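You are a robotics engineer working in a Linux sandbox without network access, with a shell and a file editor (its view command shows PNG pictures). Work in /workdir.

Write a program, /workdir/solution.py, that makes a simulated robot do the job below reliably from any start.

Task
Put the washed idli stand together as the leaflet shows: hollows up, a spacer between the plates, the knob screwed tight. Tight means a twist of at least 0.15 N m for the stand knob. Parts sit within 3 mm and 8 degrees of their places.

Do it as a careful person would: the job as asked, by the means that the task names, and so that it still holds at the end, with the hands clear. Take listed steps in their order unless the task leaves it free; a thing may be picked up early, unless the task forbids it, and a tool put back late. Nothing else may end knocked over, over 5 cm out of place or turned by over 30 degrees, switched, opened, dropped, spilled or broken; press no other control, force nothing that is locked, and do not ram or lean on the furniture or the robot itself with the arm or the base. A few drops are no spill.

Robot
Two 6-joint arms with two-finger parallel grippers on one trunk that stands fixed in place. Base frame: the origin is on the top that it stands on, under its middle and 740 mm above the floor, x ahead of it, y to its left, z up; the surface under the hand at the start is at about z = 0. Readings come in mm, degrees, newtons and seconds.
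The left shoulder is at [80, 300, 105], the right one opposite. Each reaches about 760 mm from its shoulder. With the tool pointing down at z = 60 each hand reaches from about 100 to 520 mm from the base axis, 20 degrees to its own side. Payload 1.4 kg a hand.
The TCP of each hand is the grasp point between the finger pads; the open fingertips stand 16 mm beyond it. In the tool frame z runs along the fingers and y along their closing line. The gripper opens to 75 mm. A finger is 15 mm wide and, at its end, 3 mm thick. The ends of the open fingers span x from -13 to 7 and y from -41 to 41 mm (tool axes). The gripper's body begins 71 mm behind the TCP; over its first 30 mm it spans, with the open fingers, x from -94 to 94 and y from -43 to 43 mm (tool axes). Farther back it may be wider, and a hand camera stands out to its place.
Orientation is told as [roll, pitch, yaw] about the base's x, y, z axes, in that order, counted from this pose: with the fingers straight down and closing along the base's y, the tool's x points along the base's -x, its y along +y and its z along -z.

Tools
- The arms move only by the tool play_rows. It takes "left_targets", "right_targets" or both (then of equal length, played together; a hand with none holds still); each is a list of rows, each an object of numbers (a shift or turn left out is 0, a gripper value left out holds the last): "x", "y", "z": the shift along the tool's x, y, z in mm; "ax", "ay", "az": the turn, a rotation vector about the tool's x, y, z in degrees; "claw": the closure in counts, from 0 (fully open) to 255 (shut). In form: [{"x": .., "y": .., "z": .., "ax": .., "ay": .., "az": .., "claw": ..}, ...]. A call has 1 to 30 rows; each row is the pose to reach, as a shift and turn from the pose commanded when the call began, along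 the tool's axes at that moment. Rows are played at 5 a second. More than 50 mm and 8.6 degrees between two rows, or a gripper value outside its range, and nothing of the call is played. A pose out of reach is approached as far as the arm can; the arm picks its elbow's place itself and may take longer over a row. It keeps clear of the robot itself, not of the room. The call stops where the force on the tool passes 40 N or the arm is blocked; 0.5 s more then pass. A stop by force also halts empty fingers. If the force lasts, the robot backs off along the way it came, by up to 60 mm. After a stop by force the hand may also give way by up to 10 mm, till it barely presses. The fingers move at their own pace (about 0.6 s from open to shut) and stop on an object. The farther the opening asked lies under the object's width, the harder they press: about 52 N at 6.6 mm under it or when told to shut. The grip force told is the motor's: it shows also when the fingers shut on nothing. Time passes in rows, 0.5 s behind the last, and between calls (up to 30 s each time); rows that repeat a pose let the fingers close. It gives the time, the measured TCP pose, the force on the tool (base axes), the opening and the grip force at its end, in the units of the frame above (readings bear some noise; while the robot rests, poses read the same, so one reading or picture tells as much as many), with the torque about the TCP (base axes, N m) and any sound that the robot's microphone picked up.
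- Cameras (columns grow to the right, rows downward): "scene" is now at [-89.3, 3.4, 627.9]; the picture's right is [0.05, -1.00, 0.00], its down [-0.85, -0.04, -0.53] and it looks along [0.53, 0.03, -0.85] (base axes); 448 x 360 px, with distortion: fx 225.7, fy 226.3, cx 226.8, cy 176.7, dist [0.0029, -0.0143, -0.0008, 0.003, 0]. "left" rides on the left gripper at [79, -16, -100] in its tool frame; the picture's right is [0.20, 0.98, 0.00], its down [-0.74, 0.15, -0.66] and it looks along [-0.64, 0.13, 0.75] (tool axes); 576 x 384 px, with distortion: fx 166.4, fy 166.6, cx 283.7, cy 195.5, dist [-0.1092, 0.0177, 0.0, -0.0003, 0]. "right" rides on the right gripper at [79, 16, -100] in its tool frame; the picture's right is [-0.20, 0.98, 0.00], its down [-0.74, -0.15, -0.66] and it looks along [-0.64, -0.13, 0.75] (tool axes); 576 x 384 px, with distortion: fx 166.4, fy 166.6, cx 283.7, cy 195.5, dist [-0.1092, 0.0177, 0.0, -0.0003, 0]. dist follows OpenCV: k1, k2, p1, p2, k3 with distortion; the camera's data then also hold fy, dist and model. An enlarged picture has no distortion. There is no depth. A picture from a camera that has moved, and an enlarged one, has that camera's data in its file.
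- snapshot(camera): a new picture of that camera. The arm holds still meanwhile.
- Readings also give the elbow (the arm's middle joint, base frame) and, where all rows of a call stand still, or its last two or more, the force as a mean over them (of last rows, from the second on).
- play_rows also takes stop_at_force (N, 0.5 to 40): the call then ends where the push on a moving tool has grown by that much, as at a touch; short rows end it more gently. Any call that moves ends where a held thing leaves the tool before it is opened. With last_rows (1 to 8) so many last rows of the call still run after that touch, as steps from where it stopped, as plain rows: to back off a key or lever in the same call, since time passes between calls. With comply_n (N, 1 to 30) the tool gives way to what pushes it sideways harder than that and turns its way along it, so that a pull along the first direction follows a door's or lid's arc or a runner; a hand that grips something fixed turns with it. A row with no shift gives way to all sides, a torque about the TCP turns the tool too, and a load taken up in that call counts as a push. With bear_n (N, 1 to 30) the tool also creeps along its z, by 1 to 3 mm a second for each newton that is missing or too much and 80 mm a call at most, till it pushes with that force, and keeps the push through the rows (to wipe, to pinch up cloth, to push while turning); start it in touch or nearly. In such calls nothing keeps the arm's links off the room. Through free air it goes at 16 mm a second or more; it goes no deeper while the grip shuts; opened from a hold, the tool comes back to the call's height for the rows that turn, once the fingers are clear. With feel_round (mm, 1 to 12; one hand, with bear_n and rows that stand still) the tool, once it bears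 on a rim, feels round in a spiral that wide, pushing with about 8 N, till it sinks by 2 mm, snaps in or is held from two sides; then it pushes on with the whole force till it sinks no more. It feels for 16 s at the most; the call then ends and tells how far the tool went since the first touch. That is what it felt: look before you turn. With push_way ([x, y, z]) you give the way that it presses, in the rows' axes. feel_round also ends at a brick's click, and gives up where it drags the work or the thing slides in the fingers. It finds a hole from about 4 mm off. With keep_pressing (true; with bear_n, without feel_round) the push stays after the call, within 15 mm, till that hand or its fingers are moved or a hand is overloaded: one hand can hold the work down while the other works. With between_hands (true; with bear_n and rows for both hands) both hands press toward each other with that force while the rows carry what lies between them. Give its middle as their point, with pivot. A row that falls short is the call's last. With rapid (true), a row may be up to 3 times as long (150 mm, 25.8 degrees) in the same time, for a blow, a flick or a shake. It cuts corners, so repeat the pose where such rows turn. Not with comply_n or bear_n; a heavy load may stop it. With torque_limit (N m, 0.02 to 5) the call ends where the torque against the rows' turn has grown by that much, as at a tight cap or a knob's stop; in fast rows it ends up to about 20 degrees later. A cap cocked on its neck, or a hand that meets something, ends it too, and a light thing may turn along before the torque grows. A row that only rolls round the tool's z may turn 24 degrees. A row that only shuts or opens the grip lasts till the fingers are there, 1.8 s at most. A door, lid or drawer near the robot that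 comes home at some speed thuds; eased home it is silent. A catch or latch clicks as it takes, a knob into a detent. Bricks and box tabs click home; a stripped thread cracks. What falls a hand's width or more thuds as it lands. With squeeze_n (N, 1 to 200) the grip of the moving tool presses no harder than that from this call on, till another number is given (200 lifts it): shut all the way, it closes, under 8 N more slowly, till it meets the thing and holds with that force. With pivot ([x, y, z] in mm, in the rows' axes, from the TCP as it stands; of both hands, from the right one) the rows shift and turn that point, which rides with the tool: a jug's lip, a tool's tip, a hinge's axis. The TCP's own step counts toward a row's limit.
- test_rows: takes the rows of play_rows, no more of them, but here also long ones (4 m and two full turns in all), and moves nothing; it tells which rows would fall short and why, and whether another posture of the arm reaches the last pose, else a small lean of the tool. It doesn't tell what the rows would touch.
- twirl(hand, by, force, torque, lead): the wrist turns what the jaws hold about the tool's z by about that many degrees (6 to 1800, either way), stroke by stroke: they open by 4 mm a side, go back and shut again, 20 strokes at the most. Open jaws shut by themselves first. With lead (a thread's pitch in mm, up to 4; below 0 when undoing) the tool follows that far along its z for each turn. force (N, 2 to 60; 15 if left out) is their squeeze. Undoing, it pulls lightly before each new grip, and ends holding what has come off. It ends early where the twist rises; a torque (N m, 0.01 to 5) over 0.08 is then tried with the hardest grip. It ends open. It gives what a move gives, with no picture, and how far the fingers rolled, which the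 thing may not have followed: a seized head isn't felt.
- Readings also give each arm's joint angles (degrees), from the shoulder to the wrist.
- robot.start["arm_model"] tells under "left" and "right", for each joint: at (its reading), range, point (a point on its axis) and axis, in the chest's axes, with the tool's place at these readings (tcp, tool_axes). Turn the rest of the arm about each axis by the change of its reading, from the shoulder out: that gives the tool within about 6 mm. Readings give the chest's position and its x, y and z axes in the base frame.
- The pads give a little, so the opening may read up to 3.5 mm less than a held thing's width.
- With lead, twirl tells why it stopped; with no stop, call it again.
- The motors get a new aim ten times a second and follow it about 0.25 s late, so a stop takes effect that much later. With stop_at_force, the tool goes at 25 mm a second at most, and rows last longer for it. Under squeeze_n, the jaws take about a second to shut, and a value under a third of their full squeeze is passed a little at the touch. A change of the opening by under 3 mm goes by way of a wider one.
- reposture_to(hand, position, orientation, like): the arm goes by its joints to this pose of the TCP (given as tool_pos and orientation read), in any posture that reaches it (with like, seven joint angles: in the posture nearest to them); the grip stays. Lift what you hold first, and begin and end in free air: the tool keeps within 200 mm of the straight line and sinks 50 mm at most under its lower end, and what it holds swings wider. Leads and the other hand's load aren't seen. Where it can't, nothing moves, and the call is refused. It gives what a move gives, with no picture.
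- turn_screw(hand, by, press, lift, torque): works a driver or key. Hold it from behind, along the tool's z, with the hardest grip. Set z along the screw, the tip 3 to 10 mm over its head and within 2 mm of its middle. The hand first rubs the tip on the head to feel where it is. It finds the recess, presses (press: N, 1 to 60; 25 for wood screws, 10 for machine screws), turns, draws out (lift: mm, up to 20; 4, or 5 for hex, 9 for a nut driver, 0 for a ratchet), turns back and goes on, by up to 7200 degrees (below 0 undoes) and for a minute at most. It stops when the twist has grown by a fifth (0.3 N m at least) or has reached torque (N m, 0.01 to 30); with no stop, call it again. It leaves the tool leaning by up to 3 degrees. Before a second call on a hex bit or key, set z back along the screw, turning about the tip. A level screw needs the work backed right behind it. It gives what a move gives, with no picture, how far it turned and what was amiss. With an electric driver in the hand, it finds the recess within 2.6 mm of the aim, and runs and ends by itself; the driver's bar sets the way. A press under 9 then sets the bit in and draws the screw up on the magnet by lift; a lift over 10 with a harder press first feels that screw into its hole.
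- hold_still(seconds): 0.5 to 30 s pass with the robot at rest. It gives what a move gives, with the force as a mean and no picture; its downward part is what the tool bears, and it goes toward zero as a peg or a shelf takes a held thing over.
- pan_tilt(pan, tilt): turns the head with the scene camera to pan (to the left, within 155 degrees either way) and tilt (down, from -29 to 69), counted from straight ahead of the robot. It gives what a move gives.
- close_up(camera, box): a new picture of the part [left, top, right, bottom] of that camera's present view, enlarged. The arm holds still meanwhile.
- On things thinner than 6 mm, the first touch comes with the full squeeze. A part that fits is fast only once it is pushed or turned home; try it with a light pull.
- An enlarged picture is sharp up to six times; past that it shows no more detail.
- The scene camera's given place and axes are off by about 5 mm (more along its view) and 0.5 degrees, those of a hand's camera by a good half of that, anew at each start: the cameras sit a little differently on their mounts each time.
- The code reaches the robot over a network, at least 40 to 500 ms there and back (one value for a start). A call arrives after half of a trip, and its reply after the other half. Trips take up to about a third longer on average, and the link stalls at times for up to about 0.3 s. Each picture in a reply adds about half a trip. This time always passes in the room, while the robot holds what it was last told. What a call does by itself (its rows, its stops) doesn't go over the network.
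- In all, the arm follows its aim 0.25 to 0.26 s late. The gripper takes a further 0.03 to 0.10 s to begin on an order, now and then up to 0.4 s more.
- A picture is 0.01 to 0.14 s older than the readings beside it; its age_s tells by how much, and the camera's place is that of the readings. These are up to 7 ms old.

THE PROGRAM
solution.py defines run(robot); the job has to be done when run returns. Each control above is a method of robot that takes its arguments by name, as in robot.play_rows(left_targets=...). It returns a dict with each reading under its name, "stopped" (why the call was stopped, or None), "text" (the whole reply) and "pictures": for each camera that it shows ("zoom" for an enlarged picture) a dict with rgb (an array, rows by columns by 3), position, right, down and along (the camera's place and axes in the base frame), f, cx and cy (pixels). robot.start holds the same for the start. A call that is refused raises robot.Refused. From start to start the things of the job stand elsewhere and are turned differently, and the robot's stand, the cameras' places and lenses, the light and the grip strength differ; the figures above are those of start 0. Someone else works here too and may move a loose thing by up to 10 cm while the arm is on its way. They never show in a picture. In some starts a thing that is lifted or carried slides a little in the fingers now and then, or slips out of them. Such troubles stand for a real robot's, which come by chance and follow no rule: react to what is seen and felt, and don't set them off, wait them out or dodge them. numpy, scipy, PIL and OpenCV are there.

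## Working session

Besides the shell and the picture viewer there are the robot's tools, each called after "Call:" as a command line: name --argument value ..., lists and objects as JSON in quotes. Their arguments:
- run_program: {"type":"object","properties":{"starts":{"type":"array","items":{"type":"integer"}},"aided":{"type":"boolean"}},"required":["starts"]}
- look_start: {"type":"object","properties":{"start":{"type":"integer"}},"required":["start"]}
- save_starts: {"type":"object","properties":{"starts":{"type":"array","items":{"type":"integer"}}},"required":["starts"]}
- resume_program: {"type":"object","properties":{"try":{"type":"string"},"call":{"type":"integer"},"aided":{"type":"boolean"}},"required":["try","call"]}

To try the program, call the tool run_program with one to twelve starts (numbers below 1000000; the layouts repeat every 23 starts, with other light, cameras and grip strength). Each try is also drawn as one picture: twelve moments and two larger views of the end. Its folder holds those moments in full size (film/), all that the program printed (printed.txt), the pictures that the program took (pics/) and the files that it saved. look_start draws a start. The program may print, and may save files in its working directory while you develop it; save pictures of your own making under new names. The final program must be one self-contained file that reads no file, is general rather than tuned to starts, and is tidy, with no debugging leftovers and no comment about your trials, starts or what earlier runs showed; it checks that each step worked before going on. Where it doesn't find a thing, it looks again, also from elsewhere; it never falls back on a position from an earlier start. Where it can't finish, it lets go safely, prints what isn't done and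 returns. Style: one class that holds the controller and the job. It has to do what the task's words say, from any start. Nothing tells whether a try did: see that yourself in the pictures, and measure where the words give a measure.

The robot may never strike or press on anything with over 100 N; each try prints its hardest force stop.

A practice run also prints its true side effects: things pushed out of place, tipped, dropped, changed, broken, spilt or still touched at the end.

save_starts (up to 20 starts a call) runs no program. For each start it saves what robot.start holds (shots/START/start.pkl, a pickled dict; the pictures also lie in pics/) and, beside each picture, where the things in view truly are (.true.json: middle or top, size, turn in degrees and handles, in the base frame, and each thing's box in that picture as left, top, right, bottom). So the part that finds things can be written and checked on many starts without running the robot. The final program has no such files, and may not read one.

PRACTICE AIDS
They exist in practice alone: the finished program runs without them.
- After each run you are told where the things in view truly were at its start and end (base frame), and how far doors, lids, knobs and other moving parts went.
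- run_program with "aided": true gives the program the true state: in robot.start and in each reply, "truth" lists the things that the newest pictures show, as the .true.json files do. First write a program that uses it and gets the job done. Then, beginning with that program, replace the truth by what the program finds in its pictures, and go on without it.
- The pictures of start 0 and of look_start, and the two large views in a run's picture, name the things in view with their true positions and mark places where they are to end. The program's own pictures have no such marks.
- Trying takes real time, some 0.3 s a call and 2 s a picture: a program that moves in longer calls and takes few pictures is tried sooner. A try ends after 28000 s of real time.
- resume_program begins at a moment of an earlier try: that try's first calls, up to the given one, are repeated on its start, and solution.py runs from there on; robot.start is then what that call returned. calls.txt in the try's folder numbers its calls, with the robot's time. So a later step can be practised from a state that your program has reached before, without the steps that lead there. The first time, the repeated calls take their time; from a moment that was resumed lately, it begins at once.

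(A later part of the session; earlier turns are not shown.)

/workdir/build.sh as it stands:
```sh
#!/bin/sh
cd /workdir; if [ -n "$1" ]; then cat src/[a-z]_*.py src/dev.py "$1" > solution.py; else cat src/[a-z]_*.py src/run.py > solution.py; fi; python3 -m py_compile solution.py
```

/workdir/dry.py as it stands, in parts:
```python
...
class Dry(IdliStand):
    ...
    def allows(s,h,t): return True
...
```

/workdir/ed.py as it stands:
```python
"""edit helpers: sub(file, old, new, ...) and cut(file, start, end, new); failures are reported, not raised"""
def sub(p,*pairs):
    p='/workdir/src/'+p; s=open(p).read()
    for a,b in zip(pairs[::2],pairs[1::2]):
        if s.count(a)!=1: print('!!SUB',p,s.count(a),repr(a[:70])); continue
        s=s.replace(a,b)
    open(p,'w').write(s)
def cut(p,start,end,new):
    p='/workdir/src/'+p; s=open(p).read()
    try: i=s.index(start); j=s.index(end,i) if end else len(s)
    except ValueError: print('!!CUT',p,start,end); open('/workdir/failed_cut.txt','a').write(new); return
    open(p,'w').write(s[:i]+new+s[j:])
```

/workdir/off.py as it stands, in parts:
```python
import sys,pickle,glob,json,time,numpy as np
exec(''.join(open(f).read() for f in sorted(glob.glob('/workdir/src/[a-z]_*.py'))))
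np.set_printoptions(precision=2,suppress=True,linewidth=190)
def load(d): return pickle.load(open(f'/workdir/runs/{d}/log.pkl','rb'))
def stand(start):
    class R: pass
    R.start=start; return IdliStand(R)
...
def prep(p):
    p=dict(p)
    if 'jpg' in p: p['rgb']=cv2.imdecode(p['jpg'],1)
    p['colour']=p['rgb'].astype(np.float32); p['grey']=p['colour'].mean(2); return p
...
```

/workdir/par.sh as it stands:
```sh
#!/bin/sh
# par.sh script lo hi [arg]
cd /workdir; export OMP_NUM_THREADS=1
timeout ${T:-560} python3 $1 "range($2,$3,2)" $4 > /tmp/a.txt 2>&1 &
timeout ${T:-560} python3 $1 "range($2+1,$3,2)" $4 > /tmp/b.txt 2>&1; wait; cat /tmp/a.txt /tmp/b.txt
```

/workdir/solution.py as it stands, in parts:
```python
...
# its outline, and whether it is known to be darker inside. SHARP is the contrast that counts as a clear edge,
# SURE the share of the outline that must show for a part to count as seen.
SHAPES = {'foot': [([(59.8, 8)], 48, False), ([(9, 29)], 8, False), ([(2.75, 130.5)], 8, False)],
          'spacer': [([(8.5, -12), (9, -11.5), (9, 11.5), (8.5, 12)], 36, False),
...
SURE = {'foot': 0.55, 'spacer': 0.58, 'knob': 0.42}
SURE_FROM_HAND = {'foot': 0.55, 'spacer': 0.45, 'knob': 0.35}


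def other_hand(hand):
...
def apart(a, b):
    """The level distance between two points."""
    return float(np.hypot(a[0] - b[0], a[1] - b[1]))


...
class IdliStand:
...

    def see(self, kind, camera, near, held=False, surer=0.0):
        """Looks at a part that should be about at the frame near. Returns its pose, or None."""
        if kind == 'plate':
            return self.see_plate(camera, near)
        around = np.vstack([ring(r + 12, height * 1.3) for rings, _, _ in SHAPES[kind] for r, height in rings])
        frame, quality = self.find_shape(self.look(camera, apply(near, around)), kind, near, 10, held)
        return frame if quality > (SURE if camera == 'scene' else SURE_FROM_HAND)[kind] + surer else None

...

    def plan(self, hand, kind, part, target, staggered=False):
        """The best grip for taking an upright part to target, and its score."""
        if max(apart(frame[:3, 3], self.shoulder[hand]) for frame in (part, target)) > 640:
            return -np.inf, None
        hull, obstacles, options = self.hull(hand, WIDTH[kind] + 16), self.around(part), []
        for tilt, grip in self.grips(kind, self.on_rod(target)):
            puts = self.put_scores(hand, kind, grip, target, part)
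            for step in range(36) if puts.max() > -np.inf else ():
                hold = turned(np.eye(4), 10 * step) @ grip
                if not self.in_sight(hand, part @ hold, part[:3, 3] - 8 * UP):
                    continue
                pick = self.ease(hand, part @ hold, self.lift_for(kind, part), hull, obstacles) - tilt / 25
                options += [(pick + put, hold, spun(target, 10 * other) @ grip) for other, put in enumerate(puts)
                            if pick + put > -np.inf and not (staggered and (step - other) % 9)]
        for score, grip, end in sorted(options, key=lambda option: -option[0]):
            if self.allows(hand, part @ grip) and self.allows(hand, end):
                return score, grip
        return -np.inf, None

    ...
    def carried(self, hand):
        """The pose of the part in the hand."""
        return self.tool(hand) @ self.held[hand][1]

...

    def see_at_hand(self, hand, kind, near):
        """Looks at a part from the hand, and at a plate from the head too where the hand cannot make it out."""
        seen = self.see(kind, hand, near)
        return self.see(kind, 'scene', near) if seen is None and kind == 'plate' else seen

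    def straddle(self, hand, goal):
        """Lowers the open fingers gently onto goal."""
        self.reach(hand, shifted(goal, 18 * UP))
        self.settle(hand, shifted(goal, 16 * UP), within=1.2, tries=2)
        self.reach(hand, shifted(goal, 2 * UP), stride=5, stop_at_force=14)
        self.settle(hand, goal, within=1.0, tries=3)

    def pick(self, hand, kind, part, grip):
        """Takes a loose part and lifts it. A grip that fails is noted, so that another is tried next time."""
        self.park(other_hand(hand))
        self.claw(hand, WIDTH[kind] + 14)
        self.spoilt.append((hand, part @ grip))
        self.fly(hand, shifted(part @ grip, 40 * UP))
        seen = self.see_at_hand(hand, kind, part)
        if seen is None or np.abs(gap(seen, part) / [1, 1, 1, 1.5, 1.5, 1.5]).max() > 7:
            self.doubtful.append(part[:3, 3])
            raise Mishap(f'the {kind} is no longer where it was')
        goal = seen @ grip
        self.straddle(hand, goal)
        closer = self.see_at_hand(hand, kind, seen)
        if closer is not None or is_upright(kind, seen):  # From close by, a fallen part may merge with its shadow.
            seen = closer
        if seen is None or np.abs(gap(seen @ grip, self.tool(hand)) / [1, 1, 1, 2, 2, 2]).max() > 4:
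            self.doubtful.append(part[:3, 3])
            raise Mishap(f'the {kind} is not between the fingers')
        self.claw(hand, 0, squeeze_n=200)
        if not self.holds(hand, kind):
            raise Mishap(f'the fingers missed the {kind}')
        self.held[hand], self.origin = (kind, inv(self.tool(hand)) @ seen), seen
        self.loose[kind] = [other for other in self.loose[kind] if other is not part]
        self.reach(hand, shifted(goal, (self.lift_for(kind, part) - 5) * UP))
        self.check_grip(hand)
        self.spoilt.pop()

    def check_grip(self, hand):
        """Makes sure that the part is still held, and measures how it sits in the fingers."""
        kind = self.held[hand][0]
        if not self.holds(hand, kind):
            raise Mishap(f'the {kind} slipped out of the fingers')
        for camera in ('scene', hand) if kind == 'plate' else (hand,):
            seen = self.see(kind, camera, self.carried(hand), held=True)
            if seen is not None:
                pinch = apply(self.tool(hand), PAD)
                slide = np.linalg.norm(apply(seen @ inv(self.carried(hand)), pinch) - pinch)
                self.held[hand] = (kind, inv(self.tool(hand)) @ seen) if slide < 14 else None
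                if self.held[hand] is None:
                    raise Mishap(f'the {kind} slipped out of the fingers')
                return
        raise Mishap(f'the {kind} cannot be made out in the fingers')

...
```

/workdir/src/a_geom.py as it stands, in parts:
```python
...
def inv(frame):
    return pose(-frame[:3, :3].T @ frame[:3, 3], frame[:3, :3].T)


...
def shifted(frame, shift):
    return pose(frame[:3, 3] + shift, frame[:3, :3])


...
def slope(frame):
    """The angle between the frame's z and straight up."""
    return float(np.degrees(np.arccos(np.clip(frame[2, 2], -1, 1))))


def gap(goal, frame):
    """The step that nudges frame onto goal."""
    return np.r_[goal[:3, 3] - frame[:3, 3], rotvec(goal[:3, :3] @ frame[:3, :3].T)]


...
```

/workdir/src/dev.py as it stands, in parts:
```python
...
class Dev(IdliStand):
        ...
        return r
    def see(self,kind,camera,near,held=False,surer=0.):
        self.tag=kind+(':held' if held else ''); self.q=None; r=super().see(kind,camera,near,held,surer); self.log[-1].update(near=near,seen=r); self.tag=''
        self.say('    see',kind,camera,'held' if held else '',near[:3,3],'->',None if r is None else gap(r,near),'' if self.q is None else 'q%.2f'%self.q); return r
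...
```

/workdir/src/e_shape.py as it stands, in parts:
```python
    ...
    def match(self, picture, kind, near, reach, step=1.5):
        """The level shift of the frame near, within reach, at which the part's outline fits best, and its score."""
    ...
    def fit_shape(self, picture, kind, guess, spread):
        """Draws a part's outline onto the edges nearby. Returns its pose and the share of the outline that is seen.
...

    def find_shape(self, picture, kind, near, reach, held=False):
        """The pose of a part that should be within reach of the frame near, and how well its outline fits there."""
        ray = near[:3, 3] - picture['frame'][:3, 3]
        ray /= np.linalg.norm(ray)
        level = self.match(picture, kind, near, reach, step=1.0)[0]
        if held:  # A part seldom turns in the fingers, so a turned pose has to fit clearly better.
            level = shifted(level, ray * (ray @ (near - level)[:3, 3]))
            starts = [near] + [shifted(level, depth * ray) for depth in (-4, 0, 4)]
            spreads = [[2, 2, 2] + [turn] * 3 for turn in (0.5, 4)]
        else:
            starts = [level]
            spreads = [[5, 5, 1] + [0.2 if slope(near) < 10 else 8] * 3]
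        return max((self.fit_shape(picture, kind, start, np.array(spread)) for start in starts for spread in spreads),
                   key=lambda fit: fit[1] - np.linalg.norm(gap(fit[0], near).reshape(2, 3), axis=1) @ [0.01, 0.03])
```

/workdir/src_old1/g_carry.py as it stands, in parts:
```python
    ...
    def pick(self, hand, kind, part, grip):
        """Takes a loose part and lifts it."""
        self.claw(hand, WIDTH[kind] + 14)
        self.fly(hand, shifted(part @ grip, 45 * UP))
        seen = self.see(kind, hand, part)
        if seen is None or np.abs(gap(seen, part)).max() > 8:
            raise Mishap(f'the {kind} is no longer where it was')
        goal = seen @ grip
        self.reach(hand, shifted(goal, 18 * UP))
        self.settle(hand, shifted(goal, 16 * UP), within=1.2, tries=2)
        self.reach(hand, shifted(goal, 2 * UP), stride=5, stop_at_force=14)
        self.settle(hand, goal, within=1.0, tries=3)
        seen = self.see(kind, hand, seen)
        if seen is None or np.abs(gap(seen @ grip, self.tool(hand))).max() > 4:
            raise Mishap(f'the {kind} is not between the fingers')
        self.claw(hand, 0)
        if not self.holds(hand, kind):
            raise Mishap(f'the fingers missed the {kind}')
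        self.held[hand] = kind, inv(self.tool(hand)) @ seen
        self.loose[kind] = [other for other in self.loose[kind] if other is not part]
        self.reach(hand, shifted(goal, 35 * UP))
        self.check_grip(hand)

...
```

```bash
cd /workdir && cat > t51.py <<'E'
from off import *
runs=sorted(d.split('/')[1] for d in glob.glob('runs/0[23]*/log.pkl') if 20<=int(d.split('/')[1][:3])<=28)
A=[];S=[]
for run in runs:
    L=load(run); prev=None; k=0
    for e in L['log']:
        if e['tag'] in('spacer:held','knob:held') and e.get('seen') is not None:
            h=e['cam']; chained=prev is not None and prev['cam']==h and np.abs(gap(inv(e['tool'][h])@e['near'],inv(prev['tool'][h])@prev['seen'])).max()<0.05
            k=k+1 if chained else 0
            near=e['pic']['frame']@inv(prev['pic']['frame'])@prev['seen'] if chained else e['near']
            ray=near[:3,3]-e['pic']['frame'][:3,3]; ray/=np.linalg.norm(ray); y=e['tool'][h][:3,1]; y=y-ray*(ray@y); y/=np.linalg.norm(y); u=np.cross(ray,y); u*=np.sign(u[2])
            d=gap(e['seen'],near); row=[d[:3]@ray,d[:3]@y,d[:3]@u,np.linalg.norm(d[3:])]
            if slope(near)<10:
                A.append([k,e['tag'][0]=='k',*row])
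                if abs(row[2])>1.3 and k>0 or abs(row[2])>2.5: print(run,e['n'],e['tag'],k,'ray,y,up,rot',np.array(row),'world',d[:3])
            prev=e
A=np.array(A)
for kn in (0,1):
    for k in range(4):
        r=A[(A[:,0]==k)&(A[:,1]==kn)][:,2:]; print('knob' if kn else 'spacer',k,len(r),'mean',r.mean(0),'std',r.std(0),'max',np.abs(r).max(0))
E
python3 t51.py
```

```text
024_start68 316 spacer:held 1 ray,y,up,rot [ 0.63 -0.   -4.7   1.46] world [-0.42  1.52 -4.48]
028_start88 286 spacer:held 1 ray,y,up,rot [ 2.87  0.13 -1.68  0.06] world [ 1.35  0.62 -2.98]
028_start91 312 spacer:held 1 ray,y,up,rot [ 4.67 -0.85 -5.24  1.93] world [-0.01 -0.77 -7.03]
spacer 0 137 mean [-0.34  0.08  0.07  0.6 ] std [0.89 0.98 0.43 0.37] max [3.97 2.88 1.9  1.62]
spacer 1 136 mean [ 0.07 -0.   -0.11  0.6 ] std [0.96 0.15 0.63 0.35] max [4.67 0.85 5.24 1.93]
spacer 2 132 mean [-0.15  0.01 -0.    0.3 ] std [0.49 0.08 0.06 0.17] max [3.53 0.48 0.43 0.89]
spacer 3 132 mean [-0.03 -0.   -0.    0.33] std [0.59 0.06 0.07 0.23] max [4.16 0.46 0.42 1.23]
knob 0 43 mean [-0.36  0.05  0.32  0.73] std [1.22 1.16 0.37 0.45] max [4.29 3.45 0.97 1.99]
knob 1 43 mean [-0.2   0.03  0.01  0.58] std [0.3  0.1  0.08 0.24] max [1.03 0.33 0.21 1.22]
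knob 2 43 mean [-0.25  0.    0.    0.43] std [0.24 0.11 0.06 0.22] max [0.89 0.34 0.27 1.04]
knob 3 43 mean [ 0.01  0.02 -0.03  0.53] std [0.51 0.08 0.09 0.25] max [2.89 0.2  0.39 1.04]
```

```bash
cd /workdir && cat > p1.py <<'E'
from ed import *
import glob
f=[x for x in glob.glob('src/[a-z]_*.py') if 'def find_shape' in open(x).read()][0]
s=open(f).read()
a=s.index('    def find_shape('); b=s.index('key=lambda fit: fit[1] - ',a); b=s.index('\n',b)
s=s[:a]+'''    def find_shape(self, picture, kind, near, reach, held=False):
        """The pose of a part that should be within reach of the frame near, and how well its outline fits there.

        A part in the fingers may slide down; any other change of its pose has to fit clearly better to be believed."""
        level = self.match(picture, kind, near, reach, step=1.0)[0]
        if not held:
            return self.fit_shape(picture, kind, level, np.array([5, 5, 1] + [0.2 if slope(near) < 10 else 8] * 3))
        doubt = np.array([0.025, 0.025, 0.008, 0.03, 0.03, 0.03])
        ray = (level - picture['frame'])[:3, 3]
        ray /= np.linalg.norm(ray)
        slid = shifted(level, ray * np.average((near - level)[:3, 3] / ray, weights=(ray * doubt[:3]) ** 2))
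        fits = [self.fit_shape(picture, kind, start, np.array([0.7, 0.7, 2, 0.5, 0.5, 0.5])) for start in (near, slid)]
        fits += [self.fit_shape(picture, kind, shifted(slid, depth * ray), np.array([2, 2, 2, 4, 4, 4]))
                 for depth in (-4, 0, 4)]
        return max(fits, key=lambda fit: fit[1] - np.linalg.norm(gap(fit[0], near) * doubt))'''+s[b:]
s=s.replace('''        slid = shifted(level, ray * np.average((near - level)[:3, 3] / ray, weights=(ray * doubt[:3]) ** 2))
''','''        weights = ray * doubt[:3] ** 2
        slid = shifted(level, ray * (weights @ (near - level)[:3, 3]) / (weights @ ray))
''')
open(f,'w').write(s)
E
python3 p1.py && cat > t48.py <<'E'
from off import *
runs=sorted(d.split('/')[1] for d in glob.glob('runs/0[234]*/log.pkl') if int(d.split('/')[1][:3]) in (24,26,28,29,33,44))
res=[]
for i in eval(sys.argv[1]):
    if i>=len(runs): break
    run=runs[i]; L=load(run); s=stand(L['start']); prev=None; k=0
    for e in L['log']:
        if e['tag'] in('spacer:held','knob:held'):
            h=e['cam']; kind=e['tag'].split(':')[0]
            chained=prev is not None and prev['seen'] is not None and prev['cam']==h and np.abs(gap(inv(e['tool'][h])@e['near'],inv(prev['tool'][h])@prev['seen'])).max()<0.05
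            k=k+1 if chained else 0; cam=e['pic']['frame']; prev=e
            if k>5: continue
            if not chained: rel=ro=inv(cam)@e['near']; start=e['near']
            else: start=e['tool'][h]@grip
            g,q=s.find_shape(prep(e['pic']),kind,start,10,held=True); grip=inv(e['tool'][h])@g
            ray=start[:3,3]-cam[:3,3]; ray/=np.linalg.norm(ray); y=e['tool'][h][:3,1]; y=y-ray*(ray@y); y/=np.linalg.norm(y); u=np.cross(ray,y); u*=np.sign(u[2])
            row=lambda d:[d[:3]@ray,d[:3]@y,d[:3]@u,np.linalg.norm(d[3:])]
            res.append(dict(run=run,n=e['n'],kind=kind,k=k,up=slope(start)<10,q=q,new=row(gap(g,cam@rel)),old=None if e['seen'] is None else row(gap(e['seen'],cam@ro)),diff=None if e['seen'] is None else gap(g,e['seen'])))
            rel=inv(cam)@g; ro=ro if e['seen'] is None else inv(cam)@e['seen']
    pickle.dump(res,open('/tmp/t48_%d.pkl'%eval(sys.argv[1])[0],'wb'))
print(len(res))
E
cat > t49.py <<'E'
import pickle,numpy as np
np.set_printoptions(precision=2,suppress=True,linewidth=170)
R=sum((pickle.load(open(f'/tmp/t48_{i}.pkl','rb')) for i in (0,1)),[])
for kind in ('spacer','knob'):
    for k in range(4):
        r=[x for x in R if x['kind']==kind and x['k']==k and x['up'] and x['old'] is not None and abs(x['old'][2])<1.5+k*0]
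        for w in ('old','new'): a=np.array([x[w] for x in r]); print(kind,k,len(r),w,'mean',a.mean(0),'std',a.std(0),'max',np.abs(a).max(0),'qmin %.2f'%min(x['q'] for x in r))
for x in R:
    if x['old'] is None or not x['up'] and x['k']==0 or abs(x['old'][2])>1.5 or abs(x['new'][0])>1.5: print(x['run'],x['n'],x['kind'],x['k'],'up' if x['up'] else 'lying','q%.2f'%x['q'],'new',np.array(x['new']),'old',None if x['old'] is None else np.array(x['old']))
E
T=560 ./par.sh t48.py 0 70 && python3 t49.py
```

```text
407
420
spacer 0 162 old mean [-0.45  0.02  0.04  0.66] std [1.13 1.   0.39 0.41] max [4.38 3.1  1.26 1.66] qmin 0.47
spacer 0 162 new mean [-0.26  0.04  0.07  0.2 ] std [0.75 1.02 0.39 0.36] max [4.33 3.1  1.26 1.61] qmin 0.47
spacer 1 150 old mean [ 0.03  0.02 -0.05  0.56] std [0.91 0.13 0.21 0.32] max [4.15 0.58 1.47 1.66] qmin 0.57
spacer 1 150 new mean [ 0.04 -0.01 -0.06  0.23] std [0.46 0.19 0.21 0.26] max [1.28 0.83 1.43 1.75] qmin 0.57
spacer 2 149 old mean [-0.1   0.    0.01  0.3 ] std [0.59 0.08 0.07 0.16] max [3.53 0.49 0.43 0.89] qmin 0.56
spacer 2 149 new mean [-0.03  0.01  0.    0.18] std [0.43 0.14 0.06 0.21] max [2.77 1.04 0.23 1.69] qmin 0.56
spacer 3 149 old mean [-0.03  0.   -0.    0.33] std [0.56 0.06 0.07 0.23] max [4.16 0.45 0.43 1.23] qmin 0.58
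spacer 3 149 new mean [-0.08  0.01 -0.    0.22] std [0.32 0.16 0.05 0.28] max [0.82 1.08 0.22 1.28] qmin 0.58
knob 0 49 old mean [-0.63  0.01  0.3   0.69] std [1.21 1.09 0.37 0.4 ] max [4.81 3.45 0.97 1.99] qmin 0.36
knob 0 49 new mean [-0.48  0.07  0.31  0.5 ] std [1.32 1.15 0.37 0.41] max [4.89 3.43 0.96 1.98] qmin 0.36
knob 1 43 old mean [-0.19  0.02  0.    0.6 ] std [0.27 0.11 0.09 0.22] max [0.74 0.33 0.45 1.22] qmin 0.48
knob 1 43 new mean [-0.09 -0.    0.02  0.28] std [0.53 0.15 0.11 0.27] max [2.5  0.52 0.47 1.03] qmin 0.48
knob 2 43 old mean [-0.22  0.01 -0.    0.39] std [0.27 0.11 0.04 0.22] max [0.89 0.35 0.1  1.  ] qmin 0.43
knob 2 43 new mean [-0.16 -0.01  0.    0.26] std [0.34 0.14 0.09 0.27] max [1.   0.31 0.44 1.01] qmin 0.43
knob 3 43 old mean [ 0.03  0.01 -0.02  0.53] std [0.5  0.1  0.07 0.25] max [2.89 0.32 0.39 1.03] qmin 0.43
knob 3 43 new mean [-0.13  0.02 -0.02  0.23] std [0.55 0.26 0.09 0.24] max [3.23 1.52 0.4  0.89] qmin 0.43
024_start68 316 spacer 1 up q0.86 new [ 1.94  0.04 -4.67  1.34] old [ 0.64 -0.   -4.7   1.46]
026_start81 415 spacer 0 up q0.81 new [-2.97 -0.29 -0.33  1.61] old [-0.11 -0.19 -0.46  0.34]
026_start81 514 knob 0 up q0.44 new [3.2  2.14 0.05 0.23] old [-0.05  1.64  0.4   1.03]
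028_start87 354 spacer 0 up q0.88 new [-2.91  0.24 -0.42  0.46] old [-2.9   0.22 -0.43  0.44]
028_start91 207 spacer 0 up q0.76 new [ 1.07  1.91 -1.85  0.03] old [ 0.1   1.64 -1.9   1.17]
028_start91 312 spacer 1 up q0.80 new [ 4.51 -0.71 -5.12  1.03] old [ 4.68 -0.86 -5.23  1.93]
029_start49 195 spacer 0 up q0.74 new [-4.23  2.22  1.26  1.29] old [-3.45  2.13  1.26  0.87]
029_start51 296 spacer 2 up q0.81 new [2.77 0.04 0.23 0.3 ] old [2.49 0.06 0.21 0.55]
029_start51 393 spacer 0 up q0.77 new [-3.66 -0.67 -0.36  1.44] old [-3.62 -0.65 -0.37  1.43]
033_start61 540 knob 0 lying q0.69 new [-0.08  0.73 -0.05  0.01] old [-0.42  0.76 -0.03  0.25]
033_start61 589 knob 1 lying q0.75 new [-1.6   0.07  0.01  0.43] old [ 0.72  0.11 -0.07  0.95]
033_start61 654 knob 0 lying q0.68 new [2.69 2.58 1.14 0.47] old [2.92 2.59 1.13 0.51]
033_start61 703 knob 1 lying q0.73 new [-2.24  0.12 -0.02  0.68] old [-2.44  0.12 -0.    0.72]
033_start61 858 knob 0 lying q0.64 new [-2.09 -1.31  1.21  0.04] old [-3.59 -1.35  1.41  1.87]
033_start61 864 knob 1 lying q0.61 new [4.17 0.43 0.67 1.21] old [ 0.33 -0.19 -0.36  1.8 ]
044_start207 461 knob 0 up q0.54 new [-4.89 -0.11  0.93  0.78] old [-4.81 -0.12  0.93  0.84]
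024_start57 308 spacer 0 up q0.73 new [0.33 0.55 1.69 0.63] old [0.68 0.56 1.68 0.53]
024_start69 507 knob 0 up q0.63 new [-3.6  -2.8   0.42  0.61] old [-3.44 -2.8   0.42  0.62]
024_start71 224 spacer 0 lying q0.67 new [ 0.32 -0.51 -0.78  0.94] old [ 0.35 -0.46 -0.76  1.01]
024_start73 538 knob 3 up q0.53 new [-3.23  1.52 -0.4   0.56] old [-0.18  0.01 -0.    0.26]
024_start77 394 spacer 0 lying q0.59 new [-0.03  1.1   0.17  0.02] old [0.09 1.23 0.24 0.69]
024_start77 493 spacer 0 lying q0.63 new [-0.03 -0.5   0.17  0.03] old [ 0.19 -0.47  0.2   0.45]
028_start86 520 knob 0 up q0.54 new [2.6  1.13 0.8  1.01] old [0.21 0.94 0.76 0.51]
028_start88 286 spacer 1 up q0.76 new [ 0.58  0.23 -1.75  0.15] old [ 2.88  0.12 -1.66  0.06]
028_start92 355 spacer 0 up q0.82 new [-3.24 -0.91 -0.56  0.55] old [-3.67 -0.91 -0.45  0.41]
028_start92 439 knob 0 up q0.60 new [-4.25 -0.87  0.65  0.73] old [-4.29 -0.88  0.64  0.71]
028_start92 445 knob 1 up q0.53 new [-2.5  -0.1   0.02  0.88] old [-0.29  0.09  0.1   0.33]
029_start50 202 spacer 5 up q0.81 new [-3.77 -0.19  0.15  0.99] old [ 0.03 -0.01 -0.13  0.22]
029_start89 264 spacer 0 lying q0.66 new [-0.06 -0.92  0.12  0.03] old [-0.27 -0.96  0.1   0.69]
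029_start92 503 spacer 0 up q0.83 new [-3.41 -0.51 -0.21  0.43] old [-3.4  -0.51 -0.21  0.42]
029_start92 592 knob 0 up q0.41 new [-4.38 -0.94  0.35  0.82] old [-4.48 -0.94  0.35  0.81]
033_start58 457 spacer 0 lying q0.66 new [-0.04 -0.6   0.05  0.04] old [-0.19 -0.65  0.13  0.48]
033_start58 496 spacer 1 up q0.32 new [ 2.03  0.26 -0.54  0.18] old None
033_start58 502 spacer 0 up q0.73 new [ 8.16  0.66 -7.65  0.55] old [ 4.58  0.51 -7.68  0.43]
033_start62 192 spacer 0 up q0.76 new [-4.33  0.31 -0.49  1.27] old [-4.36  0.34 -0.49  1.41]
```

```bash
cd /workdir && cat > p1.py <<'E'
import glob
f=[x for x in glob.glob('src/[a-z]_*.py') if 'def find_shape' in open(x).read()][0]
s=open(f).read()
a=s.index('        fits = [self.fit_shape(picture, kind, start, np.array([0.7'); b=s.index('        return max(fits, key=lambda fit: fit[1] - np.linalg',a)
s=s[:a]+'''        starts = [near] + [shifted(slid, depth * ray) for depth in (0, -4, 4)]
        fits = [self.fit_shape(picture, kind, start, np.array([2, 2, 2, turn, turn, turn]))
                for turn, count in ((0.5, 2), (4, 4)) for start in starts[:count]]
'''+s[b:]
open(f,'w').write(s)
E
python3 p1.py && T=560 ./par.sh t48.py 0 70 && python3 t49.py | grep -v lying
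```

```text
407
420
spacer 0 162 old mean [-0.45  0.02  0.04  0.66] std [1.13 1.   0.39 0.41] max [4.38 3.1  1.26 1.66] qmin 0.49
spacer 0 162 new mean [-0.35  0.03  0.05  0.17] std [0.75 0.98 0.4  0.32] max [4.33 3.08 1.26 1.5 ] qmin 0.49
spacer 1 150 old mean [ 0.03  0.02 -0.05  0.56] std [0.91 0.13 0.21 0.32] max [4.15 0.58 1.47 1.66] qmin 0.59
spacer 1 150 new mean [-0.07 -0.   -0.06  0.22] std [0.43 0.11 0.21 0.25] max [1.32 0.36 1.48 1.78] qmin 0.59
spacer 2 149 old mean [-0.1   0.    0.01  0.3 ] std [0.59 0.08 0.07 0.16] max [3.53 0.49 0.43 0.89] qmin 0.57
spacer 2 149 new mean [-0.09  0.    0.01  0.17] std [0.32 0.05 0.05 0.21] max [1.29 0.22 0.22 1.7 ] qmin 0.57
spacer 3 149 old mean [-0.03  0.   -0.    0.33] std [0.56 0.06 0.07 0.23] max [4.16 0.45 0.43 1.23] qmin 0.64
spacer 3 149 new mean [-0.06 -0.   -0.    0.2 ] std [0.3  0.06 0.05 0.26] max [0.93 0.22 0.19 1.28] qmin 0.64
knob 0 49 old mean [-0.63  0.01  0.3   0.69] std [1.21 1.09 0.37 0.4 ] max [4.81 3.45 0.97 1.99] qmin 0.41
knob 0 49 new mean [-0.52  0.03  0.29  0.48] std [0.95 1.1  0.36 0.52] max [4.38 3.43 0.96 1.98] qmin 0.41
knob 1 43 old mean [-0.19  0.02  0.    0.6 ] std [0.27 0.11 0.09 0.22] max [0.74 0.33 0.45 1.22] qmin 0.42
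knob 1 43 new mean [-0.19 -0.01  0.01  0.34] std [0.48 0.1  0.11 0.31] max [2.5  0.29 0.46 0.97] qmin 0.42
knob 2 43 old mean [-0.22  0.01 -0.    0.39] std [0.27 0.11 0.04 0.22] max [0.89 0.35 0.1  1.  ] qmin 0.47
knob 2 43 new mean [-0.37  0.    0.01  0.34] std [0.77 0.1  0.09 0.41] max [4.46 0.33 0.47 1.91] qmin 0.47
knob 3 43 old mean [ 0.03  0.01 -0.02  0.53] std [0.5  0.1  0.07 0.25] max [2.89 0.32 0.39 1.03] qmin 0.47
knob 3 43 new mean [ 0.07 -0.01 -0.02  0.31] std [0.49 0.1  0.07 0.28] max [2.84 0.28 0.3  1.07] qmin 0.47
024_start68 316 spacer 1 up q0.86 new [ 1.8   0.06 -4.64  1.35] old [ 0.64 -0.   -4.7   1.46]
028_start87 354 spacer 0 up q0.88 new [-2.91  0.24 -0.42  0.46] old [-2.9   0.22 -0.43  0.44]
028_start91 207 spacer 0 up q0.77 new [ 0.75  1.75 -1.89  0.04] old [ 0.1   1.64 -1.9   1.17]
028_start91 312 spacer 1 up q0.81 new [ 4.29 -0.84 -5.19  1.1 ] old [ 4.68 -0.87 -5.23  1.93]
029_start49 195 spacer 0 up q0.74 new [-4.23  2.22  1.26  1.29] old [-3.45  2.13  1.26  0.87]
029_start51 393 spacer 0 up q0.77 new [-3.66 -0.67 -0.36  1.44] old [-3.62 -0.65 -0.37  1.43]
044_start207 470 knob 2 up q0.57 new [-4.46  0.28  0.47  1.13] old [0.05 0.06 0.01 0.15]
024_start57 308 spacer 0 up q0.73 new [0.33 0.55 1.69 0.63] old [0.68 0.56 1.68 0.53]
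024_start69 507 knob 0 up q0.63 new [-3.6  -2.8   0.42  0.61] old [-3.44 -2.8   0.42  0.62]
026_start80 473 knob 2 up q0.56 new [-2.63  0.04 -0.19  1.91] old [-0.24 -0.29 -0.01  0.67]
028_start86 536 knob 3 up q0.58 new [ 2.84  0.22 -0.3   0.5 ] old [ 2.89  0.16 -0.39  0.57]
028_start88 286 spacer 1 up q0.75 new [ 0.33  0.17 -1.75  0.07] old [ 2.88  0.12 -1.66  0.06]
028_start92 355 spacer 0 up q0.82 new [-3.24 -0.91 -0.56  0.55] old [-3.67 -0.91 -0.45  0.41]
028_start92 439 knob 0 up q0.60 new [-4.25 -0.87  0.65  0.73] old [-4.29 -0.88  0.64  0.71]
028_start92 445 knob 1 up q0.53 new [-2.5  -0.1   0.02  0.88] old [-0.29  0.09  0.1   0.33]
029_start92 503 spacer 0 up q0.83 new [-3.41 -0.51 -0.21  0.43] old [-3.4  -0.51 -0.21  0.42]
029_start92 592 knob 0 up q0.41 new [-4.38 -0.94  0.35  0.82] old [-4.48 -0.94  0.35  0.81]
033_start58 496 spacer 1 up q0.31 new [ 2.07  0.09 -0.41  0.19] old None
033_start58 502 spacer 0 up q0.71 new [ 4.97  0.54 -7.71  0.02] old [ 4.58  0.51 -7.68  0.43]
033_start62 192 spacer 0 up q0.76 new [-4.33  0.31 -0.49  1.27] old [-4.36  0.34 -0.49  1.41]
```

```bash
cd /workdir && ls src && cat > p1.py <<'E'
from ed import *
import glob,os
def where(t): return os.path.basename([x for x in glob.glob('src/[a-z]_*.py') if t in open(x).read()][0])
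f=where('def find_shape')
cut(f,'    def find_shape(','        return max(fits, key=lambda fit: fit[1] - np.linalg','''    def find_shape(self, picture, kind, near, reach, aloft=False):
        """The pose of a part that should be within reach of the frame near, and how well its outline fits there.

        A part aloft may have slid down; any other change of its pose has to fit clearly better to be believed."""
        level = self.match(picture, kind, near, reach, step=1.0)[0]
        if not aloft:
            return self.fit_shape(picture, kind, level, np.array([5, 5, 1] + [0.2 if slope(near) < 10 else 8] * 3))
        doubt = DOUBT[kind] * np.array([1, 1, 0.3, 1.2, 1.2, 1.2])
        ray = (level - picture['frame'])[:3, 3]
        ray /= np.linalg.norm(ray)
        weights = ray * doubt[:3] ** 2
        slid = shifted(level, ray * (weights @ (near - level)[:3, 3]) / (weights @ ray))
        starts = [near] + [shifted(slid, depth * ray) for depth in (0, -4, 4)]
        fits = [self.fit_shape(picture, kind, start, np.array([2, 2, 2, turn, turn, turn]))
                for turn, count in ((0.5, 2), (4, 4)) for start in starts[:count]]
''')
sub(where('SURE_FROM_HAND = '),'''# SURE the share of the outline that must show for a part to count as seen.
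''','''# SURE the share of the outline that must show for a part to count as seen, and DOUBT the share that a pose has to
# gain for each mm that it lies from the expected one.
''',"""SURE_FROM_HAND = {'foot': 0.55, 'spacer': 0.45, 'knob': 0.35}
""","""SURE_FROM_HAND = {'foot': 0.55, 'spacer': 0.45, 'knob': 0.35}
DOUBT = {'spacer': 0.025, 'knob': 0.008}
""")
sub(where('def see(self'),'def see(self, kind, camera, near, held=False, surer=0.0):','def see(self, kind, camera, near, aloft=False, surer=0.0):','kind, near, 10, held)','kind, near, 10, aloft)')
f=where('def see_at_hand')
cut(f,'    def see_at_hand(','    def straddle(','''    def see_at_hand(self, hand, kind, near):
        """Looks at a part from the hand; failing that, at a plate from the head, at another part at any height."""
        seen = self.see(kind, hand, near)
        if seen is not None:
            return seen
        return self.see(kind, 'scene', near) if kind == 'plate' else self.see(kind, hand, near, aloft=True, surer=0.15)

''')
sub(f,'/ [1, 1, 1, 1.5, 1.5, 1.5]).max() > 7:',').max() > 10:','np.abs(gap(seen, part) ).max()','np.abs(gap(seen, part)).max()','self.carried(hand), held=True)','self.carried(hand), aloft=True)')
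sub(where('def plan(self'),'''        for score, grip, end in sorted(options, key=lambda option: -option[0]):
            if self.allows(hand, part @ grip) and self.allows(hand, end):
                return score, grip
''','''        stretch = max(0.0, apart(part[:3, 3], self.shoulder[hand]) - 450)  # An arm is known less well far out.
        for score, grip, end in sorted(options, key=lambda option: -option[0]):
            if self.allows(hand, part @ grip) and self.allows(hand, end):
                return score - stretch / 40, grip
''')
E
python3 p1.py; sed -i 's/held=False/aloft=False/; s/near,held,surer/near,aloft,surer/; s/if held else/if aloft else/g' src/dev.py dry.py; sed -i 's/held=True/aloft=True/' t48.py; ./build.sh && awk 'length>120' solution.py; diff final_039.py solution.py; cp solution.py cand_045.py; cp final_039.py solution.py
```

```text
a_geom.py
b_arm.py
base.py
c_plan.py
d_plate.py
dev.py
e_shape.py
f_survey.py
g_plan.py
h_carry.py
i_screw.py
j_job.py
kin.py
run.py
17a18
> THROAT = 61.0  # the free depth between the fingers behind the TCP
42c43,44
< # SURE the share of the outline that must show for a part to count as seen.
---
> # SURE the share of the outline that must show for a part to count as seen, and DOUBT the share that a pose has to
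> # gain for each mm that it lies from the expected one.
50a53
> DOUBT = {'spacer': 0.025, 'knob': 0.008}
840,843c843,846
<     def find_shape(self, picture, kind, near, reach, held=False):
<         """The pose of a part that should be within reach of the frame near, and how well its outline fits there."""
<         ray = near[:3, 3] - picture['frame'][:3, 3]
<         ray /= np.linalg.norm(ray)
---
>     def find_shape(self, picture, kind, near, reach, aloft=False):
>         """The pose of a part that should be within reach of the frame near, and how well its outline fits there.
> 
>         A part aloft may have slid down; any other change of its pose has to fit clearly better to be believed."""
845,853c848,858
<         if held:
<             level = shifted(level, ray * (ray @ (near - level)[:3, 3]))
<             starts = [near] + [shifted(level, depth * ray) for depth in (-4, 0, 4)]
<             spread = [2, 2, 2, 4, 4, 4]
<         else:
<             starts = [level]
<             spread = [5, 5, 1] + [0.2 if slope(near) < 10 else 8] * 3
<         return max((self.fit_shape(picture, kind, start, np.array(spread)) for start in starts),
<                    key=lambda fit: fit[1] - 0.01 * np.linalg.norm(gap(fit[0], near)[:3]))
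---
>         if not aloft:
>             return self.fit_shape(picture, kind, level, np.array([5, 5, 1] + [0.2 if slope(near) < 10 else 8] * 3))
>         doubt = DOUBT[kind] * np.array([1, 1, 0.3, 1.2, 1.2, 1.2])
>         ray = (level - picture['frame'])[:3, 3]
>         ray /= np.linalg.norm(ray)
>         weights = ray * doubt[:3] ** 2
>         slid = shifted(level, ray * (weights @ (near - level)[:3, 3]) / (weights @ ray))
>         starts = [near] + [shifted(slid, depth * ray) for depth in (0, -4, 4)]
>         fits = [self.fit_shape(picture, kind, start, np.array([2, 2, 2, turn, turn, turn]))
>                 for turn, count in ((0.5, 2), (4, 4)) for start in starts[:count]]
>         return max(fits, key=lambda fit: fit[1] - np.linalg.norm(gap(fit[0], near) * doubt))
857c862
<     def see(self, kind, camera, near, held=False, surer=0.0):
---
>     def see(self, kind, camera, near, aloft=False, surer=0.0):
862c867
<         frame, quality = self.find_shape(self.look(camera, apply(near, around)), kind, near, 10, held)
---
>         frame, quality = self.find_shape(self.look(camera, apply(near, around)), kind, near, 10, aloft)
1106,1109c1111,1114
<     @staticmethod
<     def grips(kind, for_stand):
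<         """The ways to hold an upright part, as poses of the tool in its frame, each with its tilt."""
<         for tilt in (14, 22, 30, 38) if kind == 'plate' else (22, 30, 38) if for_stand else (8, 22, 30, 38, 45):
---
>     def grips(self, kind, target):
>         """The ways to hold an upright part for target, as poses of the tool in its frame, each with its tilt."""
>         on_rod = self.on_rod(target)
>         for tilt in (14, 22, 30, 38) if kind == 'plate' else (22, 30, 38) if on_rod else (8, 22, 30, 38, 45):
1113,1114c1118,1121
<             else:
<                 yield tilt, pose(HOLD[kind] * UP - axes @ PAD, axes)
---
>                 continue
>             grip = pose(HOLD[kind] * UP - axes @ PAD, axes)
>             if not on_rod or apply(inv(target @ grip), self.foot + ROD_TOP * UP)[2] > -THROAT:
>                 yield tilt, grip
1163c1170
<         for tilt, grip in self.grips(kind, self.on_rod(target)):
---
>         for tilt, grip in self.grips(kind, target):
1171a1179
>         stretch = max(0.0, apart(part[:3, 3], self.shoulder[hand]) - 450)  # An arm is known less well far out.
1174c1182
<                 return score, grip
---
>                 return score - stretch / 40, grip
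1323c1331
<         """Looks at a part from the hand, and at a plate from the head too where the hand cannot make it out."""
---
>         """Looks at a part from the hand; failing that, at a plate from the head, at another part at any height."""
1325c1333,1335
<         return self.see(kind, 'scene', near) if seen is None and kind == 'plate' else seen
---
>         if seen is not None:
>             return seen
>         return self.see(kind, 'scene', near) if kind == 'plate' else self.see(kind, hand, near, aloft=True, surer=0.15)
1341c1351
<         if seen is None or np.abs(gap(seen, part) / [1, 1, 1, 1.5, 1.5, 1.5]).max() > 7:
---
>         if seen is None or np.abs(gap(seen, part)).max() > 10:
1367c1377
<             seen = self.see(kind, camera, self.carried(hand), held=True)
---
>             seen = self.see(kind, camera, self.carried(hand), aloft=True)
```

```bash
cd /workdir && T=500 ./par.sh t48.py 0 70 && python3 t49.py | grep -v "lying\|spacer"
```

```text
407
420
knob 0 49 old mean [-0.63  0.01  0.3   0.69] std [1.21 1.09 0.37 0.4 ] max [4.81 3.45 0.97 1.99] qmin 0.41
knob 0 49 new mean [-0.56  0.03  0.3   0.58] std [1.4  1.12 0.37 0.49] max [4.89 3.43 0.96 1.98] qmin 0.41
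knob 1 43 old mean [-0.19  0.02  0.    0.6 ] std [0.27 0.11 0.09 0.22] max [0.74 0.33 0.45 1.22] qmin 0.48
knob 1 43 new mean [-0.22 -0.    0.    0.41] std [0.49 0.12 0.09 0.29] max [2.5  0.4  0.46 0.97] qmin 0.48
knob 2 43 old mean [-0.22  0.01 -0.    0.39] std [0.27 0.11 0.04 0.22] max [0.89 0.35 0.1  1.  ] qmin 0.48
knob 2 43 new mean [-0.47  0.04 -0.01  0.37] std [0.97 0.32 0.13 0.44] max [4.56 1.99 0.73 1.95] qmin 0.48
knob 3 43 old mean [ 0.03  0.01 -0.02  0.53] std [0.5  0.1  0.07 0.25] max [2.89 0.32 0.39 1.03] qmin 0.48
knob 3 43 new mean [-0.01 -0.01 -0.03  0.4 ] std [0.71 0.12 0.1  0.36] max [3.2  0.51 0.62 1.19] qmin 0.48
026_start81 514 knob 0 up q0.44 new [3.2  2.14 0.05 0.23] old [-0.05  1.64  0.4   1.03]
026_start81 523 knob 2 up q0.59 new [-3.88 -0.16  0.28  1.42] old [-0.08 -0.08 -0.03  0.6 ]
044_start207 461 knob 0 up q0.54 new [-4.89 -0.11  0.93  0.77] old [-4.81 -0.12  0.93  0.84]
024_start69 507 knob 0 up q0.63 new [-3.6  -2.8   0.42  0.61] old [-3.44 -2.8   0.42  0.62]
026_start80 473 knob 2 up q0.52 new [-2.96  0.11 -0.14  1.95] old [-0.24 -0.29 -0.01  0.67]
028_start86 520 knob 0 up q0.54 new [2.6  1.13 0.8  1.01] old [0.21 0.94 0.76 0.51]
028_start92 439 knob 0 up q0.60 new [-4.25 -0.87  0.65  0.73] old [-4.29 -0.88  0.64  0.71]
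028_start92 445 knob 1 up q0.53 new [-2.5  -0.1   0.01  0.87] old [-0.29  0.09  0.1   0.33]
028_start92 448 knob 2 up q0.52 new [-4.56  1.99 -0.73  1.65] old [-0.47  0.1  -0.05  0.22]
028_start92 457 knob 3 up q0.53 new [-2.9  -0.51 -0.62  0.92] old [0.08 0.02 0.03 0.38]
029_start50 486 knob 0 up q0.52 new [-3.8 -0.3  0.5  1.1] old [-3.66 -0.23  0.49  0.78]
029_start92 592 knob 0 up q0.41 new [-4.38 -0.94  0.35  0.82] old [-4.48 -0.94  0.35  0.81]
033_start58 652 knob 3 up q0.52 new [3.2  0.27 0.05 0.89] old [-0.13  0.1  -0.07  0.73]
```

```bash
cd /workdir && T=570 ./par.sh dry.py 0 23 | cut -c1-200
```

```text
0 L0 v9 v8 pL sL pR sL pR sR pL kR  22s
2 L2 v8 v9 pL SHIFT spacer sR down[ 210. -140.]/26 sL pR sR pL sL pR kR  23s
4 L4 v9 v8 pL sL pL sL pR sR pR kR  22s
6 L6 v8 v9 pR sL pL sR pL sL pR kR  28s
8 L8 v8 v9 pR SHIFT spacer sR down[ 150. -100.]/16 sL pL sR pR sL pL kR  27s
10 L10 v9 v8 pL sL pR sL pL sR pR kR  26s
12 L12 v9 v9 pR sR pL sL pR sL pL kR  24s
14 L14 v9 v8 pR sL pL sR pR sL pL kR  23s
16 L16 v9 v8 pL sL pR sR pL sL pR kR  29s
18 L18 v10 v8 pL sL pR sL pL sR pR kR  23s
20 L20 v10 v9 pL sL pL sL pR sR pR kR  23s
22 L22 v9 v9 pL sL pR sL pL sR pR kR  22s
1 L1 v10 v9 pR sL pL sR pR sL pL kR  24s
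3 L3 v10 v9 pR sR pL sL pR sR pL kR  20s
5 L5 v8 v9 pR sL pR sR pL sL pL kR  17s
7 L7 v8 v9 pR sR pR sR pL sL pL kR  24s
9 L9 v10 v8 pR sL pR sR pL sL pL kR  31s
11 L11 v9 v9 pR sL pL sL pR sR pL kR  21s
13 L13 v9 v10 pR sL pL sL pR sR pL kR  22s
15 L15 v9 v9 pR sR pL sL pR sL pL kR  21s
17 L17 v8 v9 pL sL pR sL pL sR pR kR  19s
19 L19 v9 v10 pR sL pL sR pR sL pL kR  25s
21 L21 v9 v10 pR sL pR sR pL sL pL kR  31s
```

```bash
cd /workdir && cat > p1.py <<'E'
from ed import *
sub('a_geom.py',"DOUBT = {'spacer': 0.025, 'knob': 0.008}","DOUBT = {'spacer': (0.025, 0.025, 0.008, 0.03, 0.03, 0.03), 'knob': (0.01, 0.01, 0.01, 0, 0, 0)}",
'# gain for each mm that it lies from the expected one.','# gain for each mm and degree that it differs from the expected one.')
sub('e_shape.py',"        doubt = DOUBT[kind] * np.array([1, 1, 0.3, 1.2, 1.2, 1.2])\n        ray = (level - picture['frame'])[:3, 3]\n","        doubt, ray = np.array(DOUBT[kind]), (near - picture['frame'])[:3, 3]\n",
"A part aloft may have slid down; any other change of its pose has to fit clearly better to be believed.","A part that is aloft may be at any height, but a changed pose has to fit clearly better to be believed.")
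E
python3 p1.py; T=500 ./par.sh t48.py 0 70 && python3 t49.py | grep -v "lying"
```

```text
407
420
spacer 0 162 old mean [-0.45  0.02  0.04  0.66] std [1.13 1.   0.39 0.41] max [4.38 3.1  1.26 1.66] qmin 0.49
spacer 0 162 new mean [-0.35  0.03  0.05  0.18] std [0.74 0.98 0.4  0.32] max [4.33 3.07 1.26 1.5 ] qmin 0.49
spacer 1 150 old mean [ 0.03  0.02 -0.05  0.56] std [0.91 0.13 0.21 0.32] max [4.15 0.58 1.47 1.66] qmin 0.60
spacer 1 150 new mean [-0.07 -0.   -0.06  0.22] std [0.44 0.11 0.21 0.25] max [1.31 0.36 1.48 1.78] qmin 0.60
spacer 2 149 old mean [-0.1   0.    0.01  0.3 ] std [0.59 0.08 0.07 0.16] max [3.53 0.49 0.43 0.89] qmin 0.58
spacer 2 149 new mean [-0.09  0.    0.01  0.17] std [0.32 0.05 0.05 0.21] max [1.3  0.22 0.22 1.7 ] qmin 0.58
spacer 3 149 old mean [-0.03  0.   -0.    0.33] std [0.56 0.06 0.07 0.23] max [4.16 0.45 0.43 1.23] qmin 0.64
spacer 3 149 new mean [-0.07 -0.   -0.    0.19] std [0.29 0.06 0.04 0.24] max [0.93 0.22 0.13 1.28] qmin 0.64
knob 0 49 old mean [-0.63  0.01  0.3   0.69] std [1.21 1.09 0.37 0.4 ] max [4.81 3.45 0.97 1.99] qmin 0.42
knob 0 49 new mean [-0.62  0.01  0.3   0.63] std [1.21 1.1  0.37 0.47] max [4.81 3.45 0.97 1.98] qmin 0.42
knob 1 43 old mean [-0.19  0.02  0.    0.6 ] std [0.27 0.11 0.09 0.22] max [0.74 0.33 0.45 1.22] qmin 0.47
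knob 1 43 new mean [-0.2   0.    0.01  0.39] std [0.28 0.11 0.1  0.27] max [0.75 0.37 0.48 0.93] qmin 0.47
knob 2 43 old mean [-0.22  0.01 -0.    0.39] std [0.27 0.11 0.04 0.22] max [0.89 0.35 0.1  1.  ] qmin 0.48
knob 2 43 new mean [-0.22 -0.   -0.01  0.32] std [0.27 0.09 0.04 0.25] max [0.98 0.27 0.13 0.89] qmin 0.48
knob 3 43 old mean [ 0.03  0.01 -0.02  0.53] std [0.5  0.1  0.07 0.25] max [2.89 0.32 0.39 1.03] qmin 0.44
knob 3 43 new mean [ 0.03  0.01 -0.02  0.47] std [0.49 0.1  0.06 0.32] max [2.84 0.28 0.3  1.14] qmin 0.44
024_start68 316 spacer 1 up q0.86 new [ 1.81  0.04 -4.69  1.53] old [ 0.64 -0.   -4.7   1.46]
028_start87 354 spacer 0 up q0.88 new [-2.91  0.24 -0.42  0.46] old [-2.9   0.22 -0.43  0.44]
028_start91 207 spacer 0 up q0.77 new [ 0.75  1.75 -1.89  0.04] old [ 0.1   1.64 -1.9   1.17]
028_start91 312 spacer 1 up q0.81 new [ 4.16 -0.84 -5.18  1.09] old [ 4.68 -0.87 -5.23  1.93]
029_start49 195 spacer 0 up q0.74 new [-4.2   2.23  1.26  1.27] old [-3.45  2.13  1.26  0.87]
029_start51 393 spacer 0 up q0.77 new [-3.66 -0.67 -0.36  1.44] old [-3.62 -0.65 -0.37  1.43]
044_start207 461 knob 0 up q0.54 new [-4.81 -0.11  0.94  0.83] old [-4.81 -0.12  0.93  0.84]
024_start57 308 spacer 0 up q0.73 new [0.33 0.55 1.69 0.63] old [0.68 0.56 1.68 0.53]
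024_start69 507 knob 0 up q0.64 new [-3.44 -2.8   0.42  0.62] old [-3.44 -2.8   0.42  0.62]
028_start86 536 knob 3 up q0.58 new [ 2.84  0.22 -0.3   0.5 ] old [ 2.89  0.16 -0.39  0.57]
028_start88 286 spacer 1 up q0.75 new [ 0.33  0.17 -1.75  0.07] old [ 2.88  0.12 -1.66  0.06]
028_start92 355 spacer 0 up q0.82 new [-3.23 -0.91 -0.56  0.57] old [-3.67 -0.91 -0.45  0.41]
028_start92 439 knob 0 up q0.60 new [-4.32 -0.87  0.64  0.71] old [-4.29 -0.88  0.64  0.71]
029_start50 202 spacer 5 up q0.78 new [-3.59 -0.02  0.03  0.97] old [ 0.03 -0.01 -0.13  0.22]
029_start50 486 knob 0 up q0.53 new [-3.68 -0.28  0.5   1.01] old [-3.66 -0.23  0.49  0.78]
029_start92 503 spacer 0 up q0.83 new [-3.4  -0.51 -0.21  0.42] old [-3.4  -0.51 -0.21  0.42]
029_start92 592 knob 0 up q0.42 new [-4.47 -0.94  0.33  0.8 ] old [-4.48 -0.94  0.35  0.81]
033_start58 496 spacer 1 up q0.31 new [ 2.05  0.06 -0.39  0.19] old None
033_start58 502 spacer 0 up q0.71 new [ 4.77  0.54 -7.7   0.03] old [ 4.58  0.51 -7.68  0.43]
033_start62 192 spacer 0 up q0.76 new [-4.33  0.31 -0.49  1.27] old [-4.36  0.34 -0.49  1.41]
```

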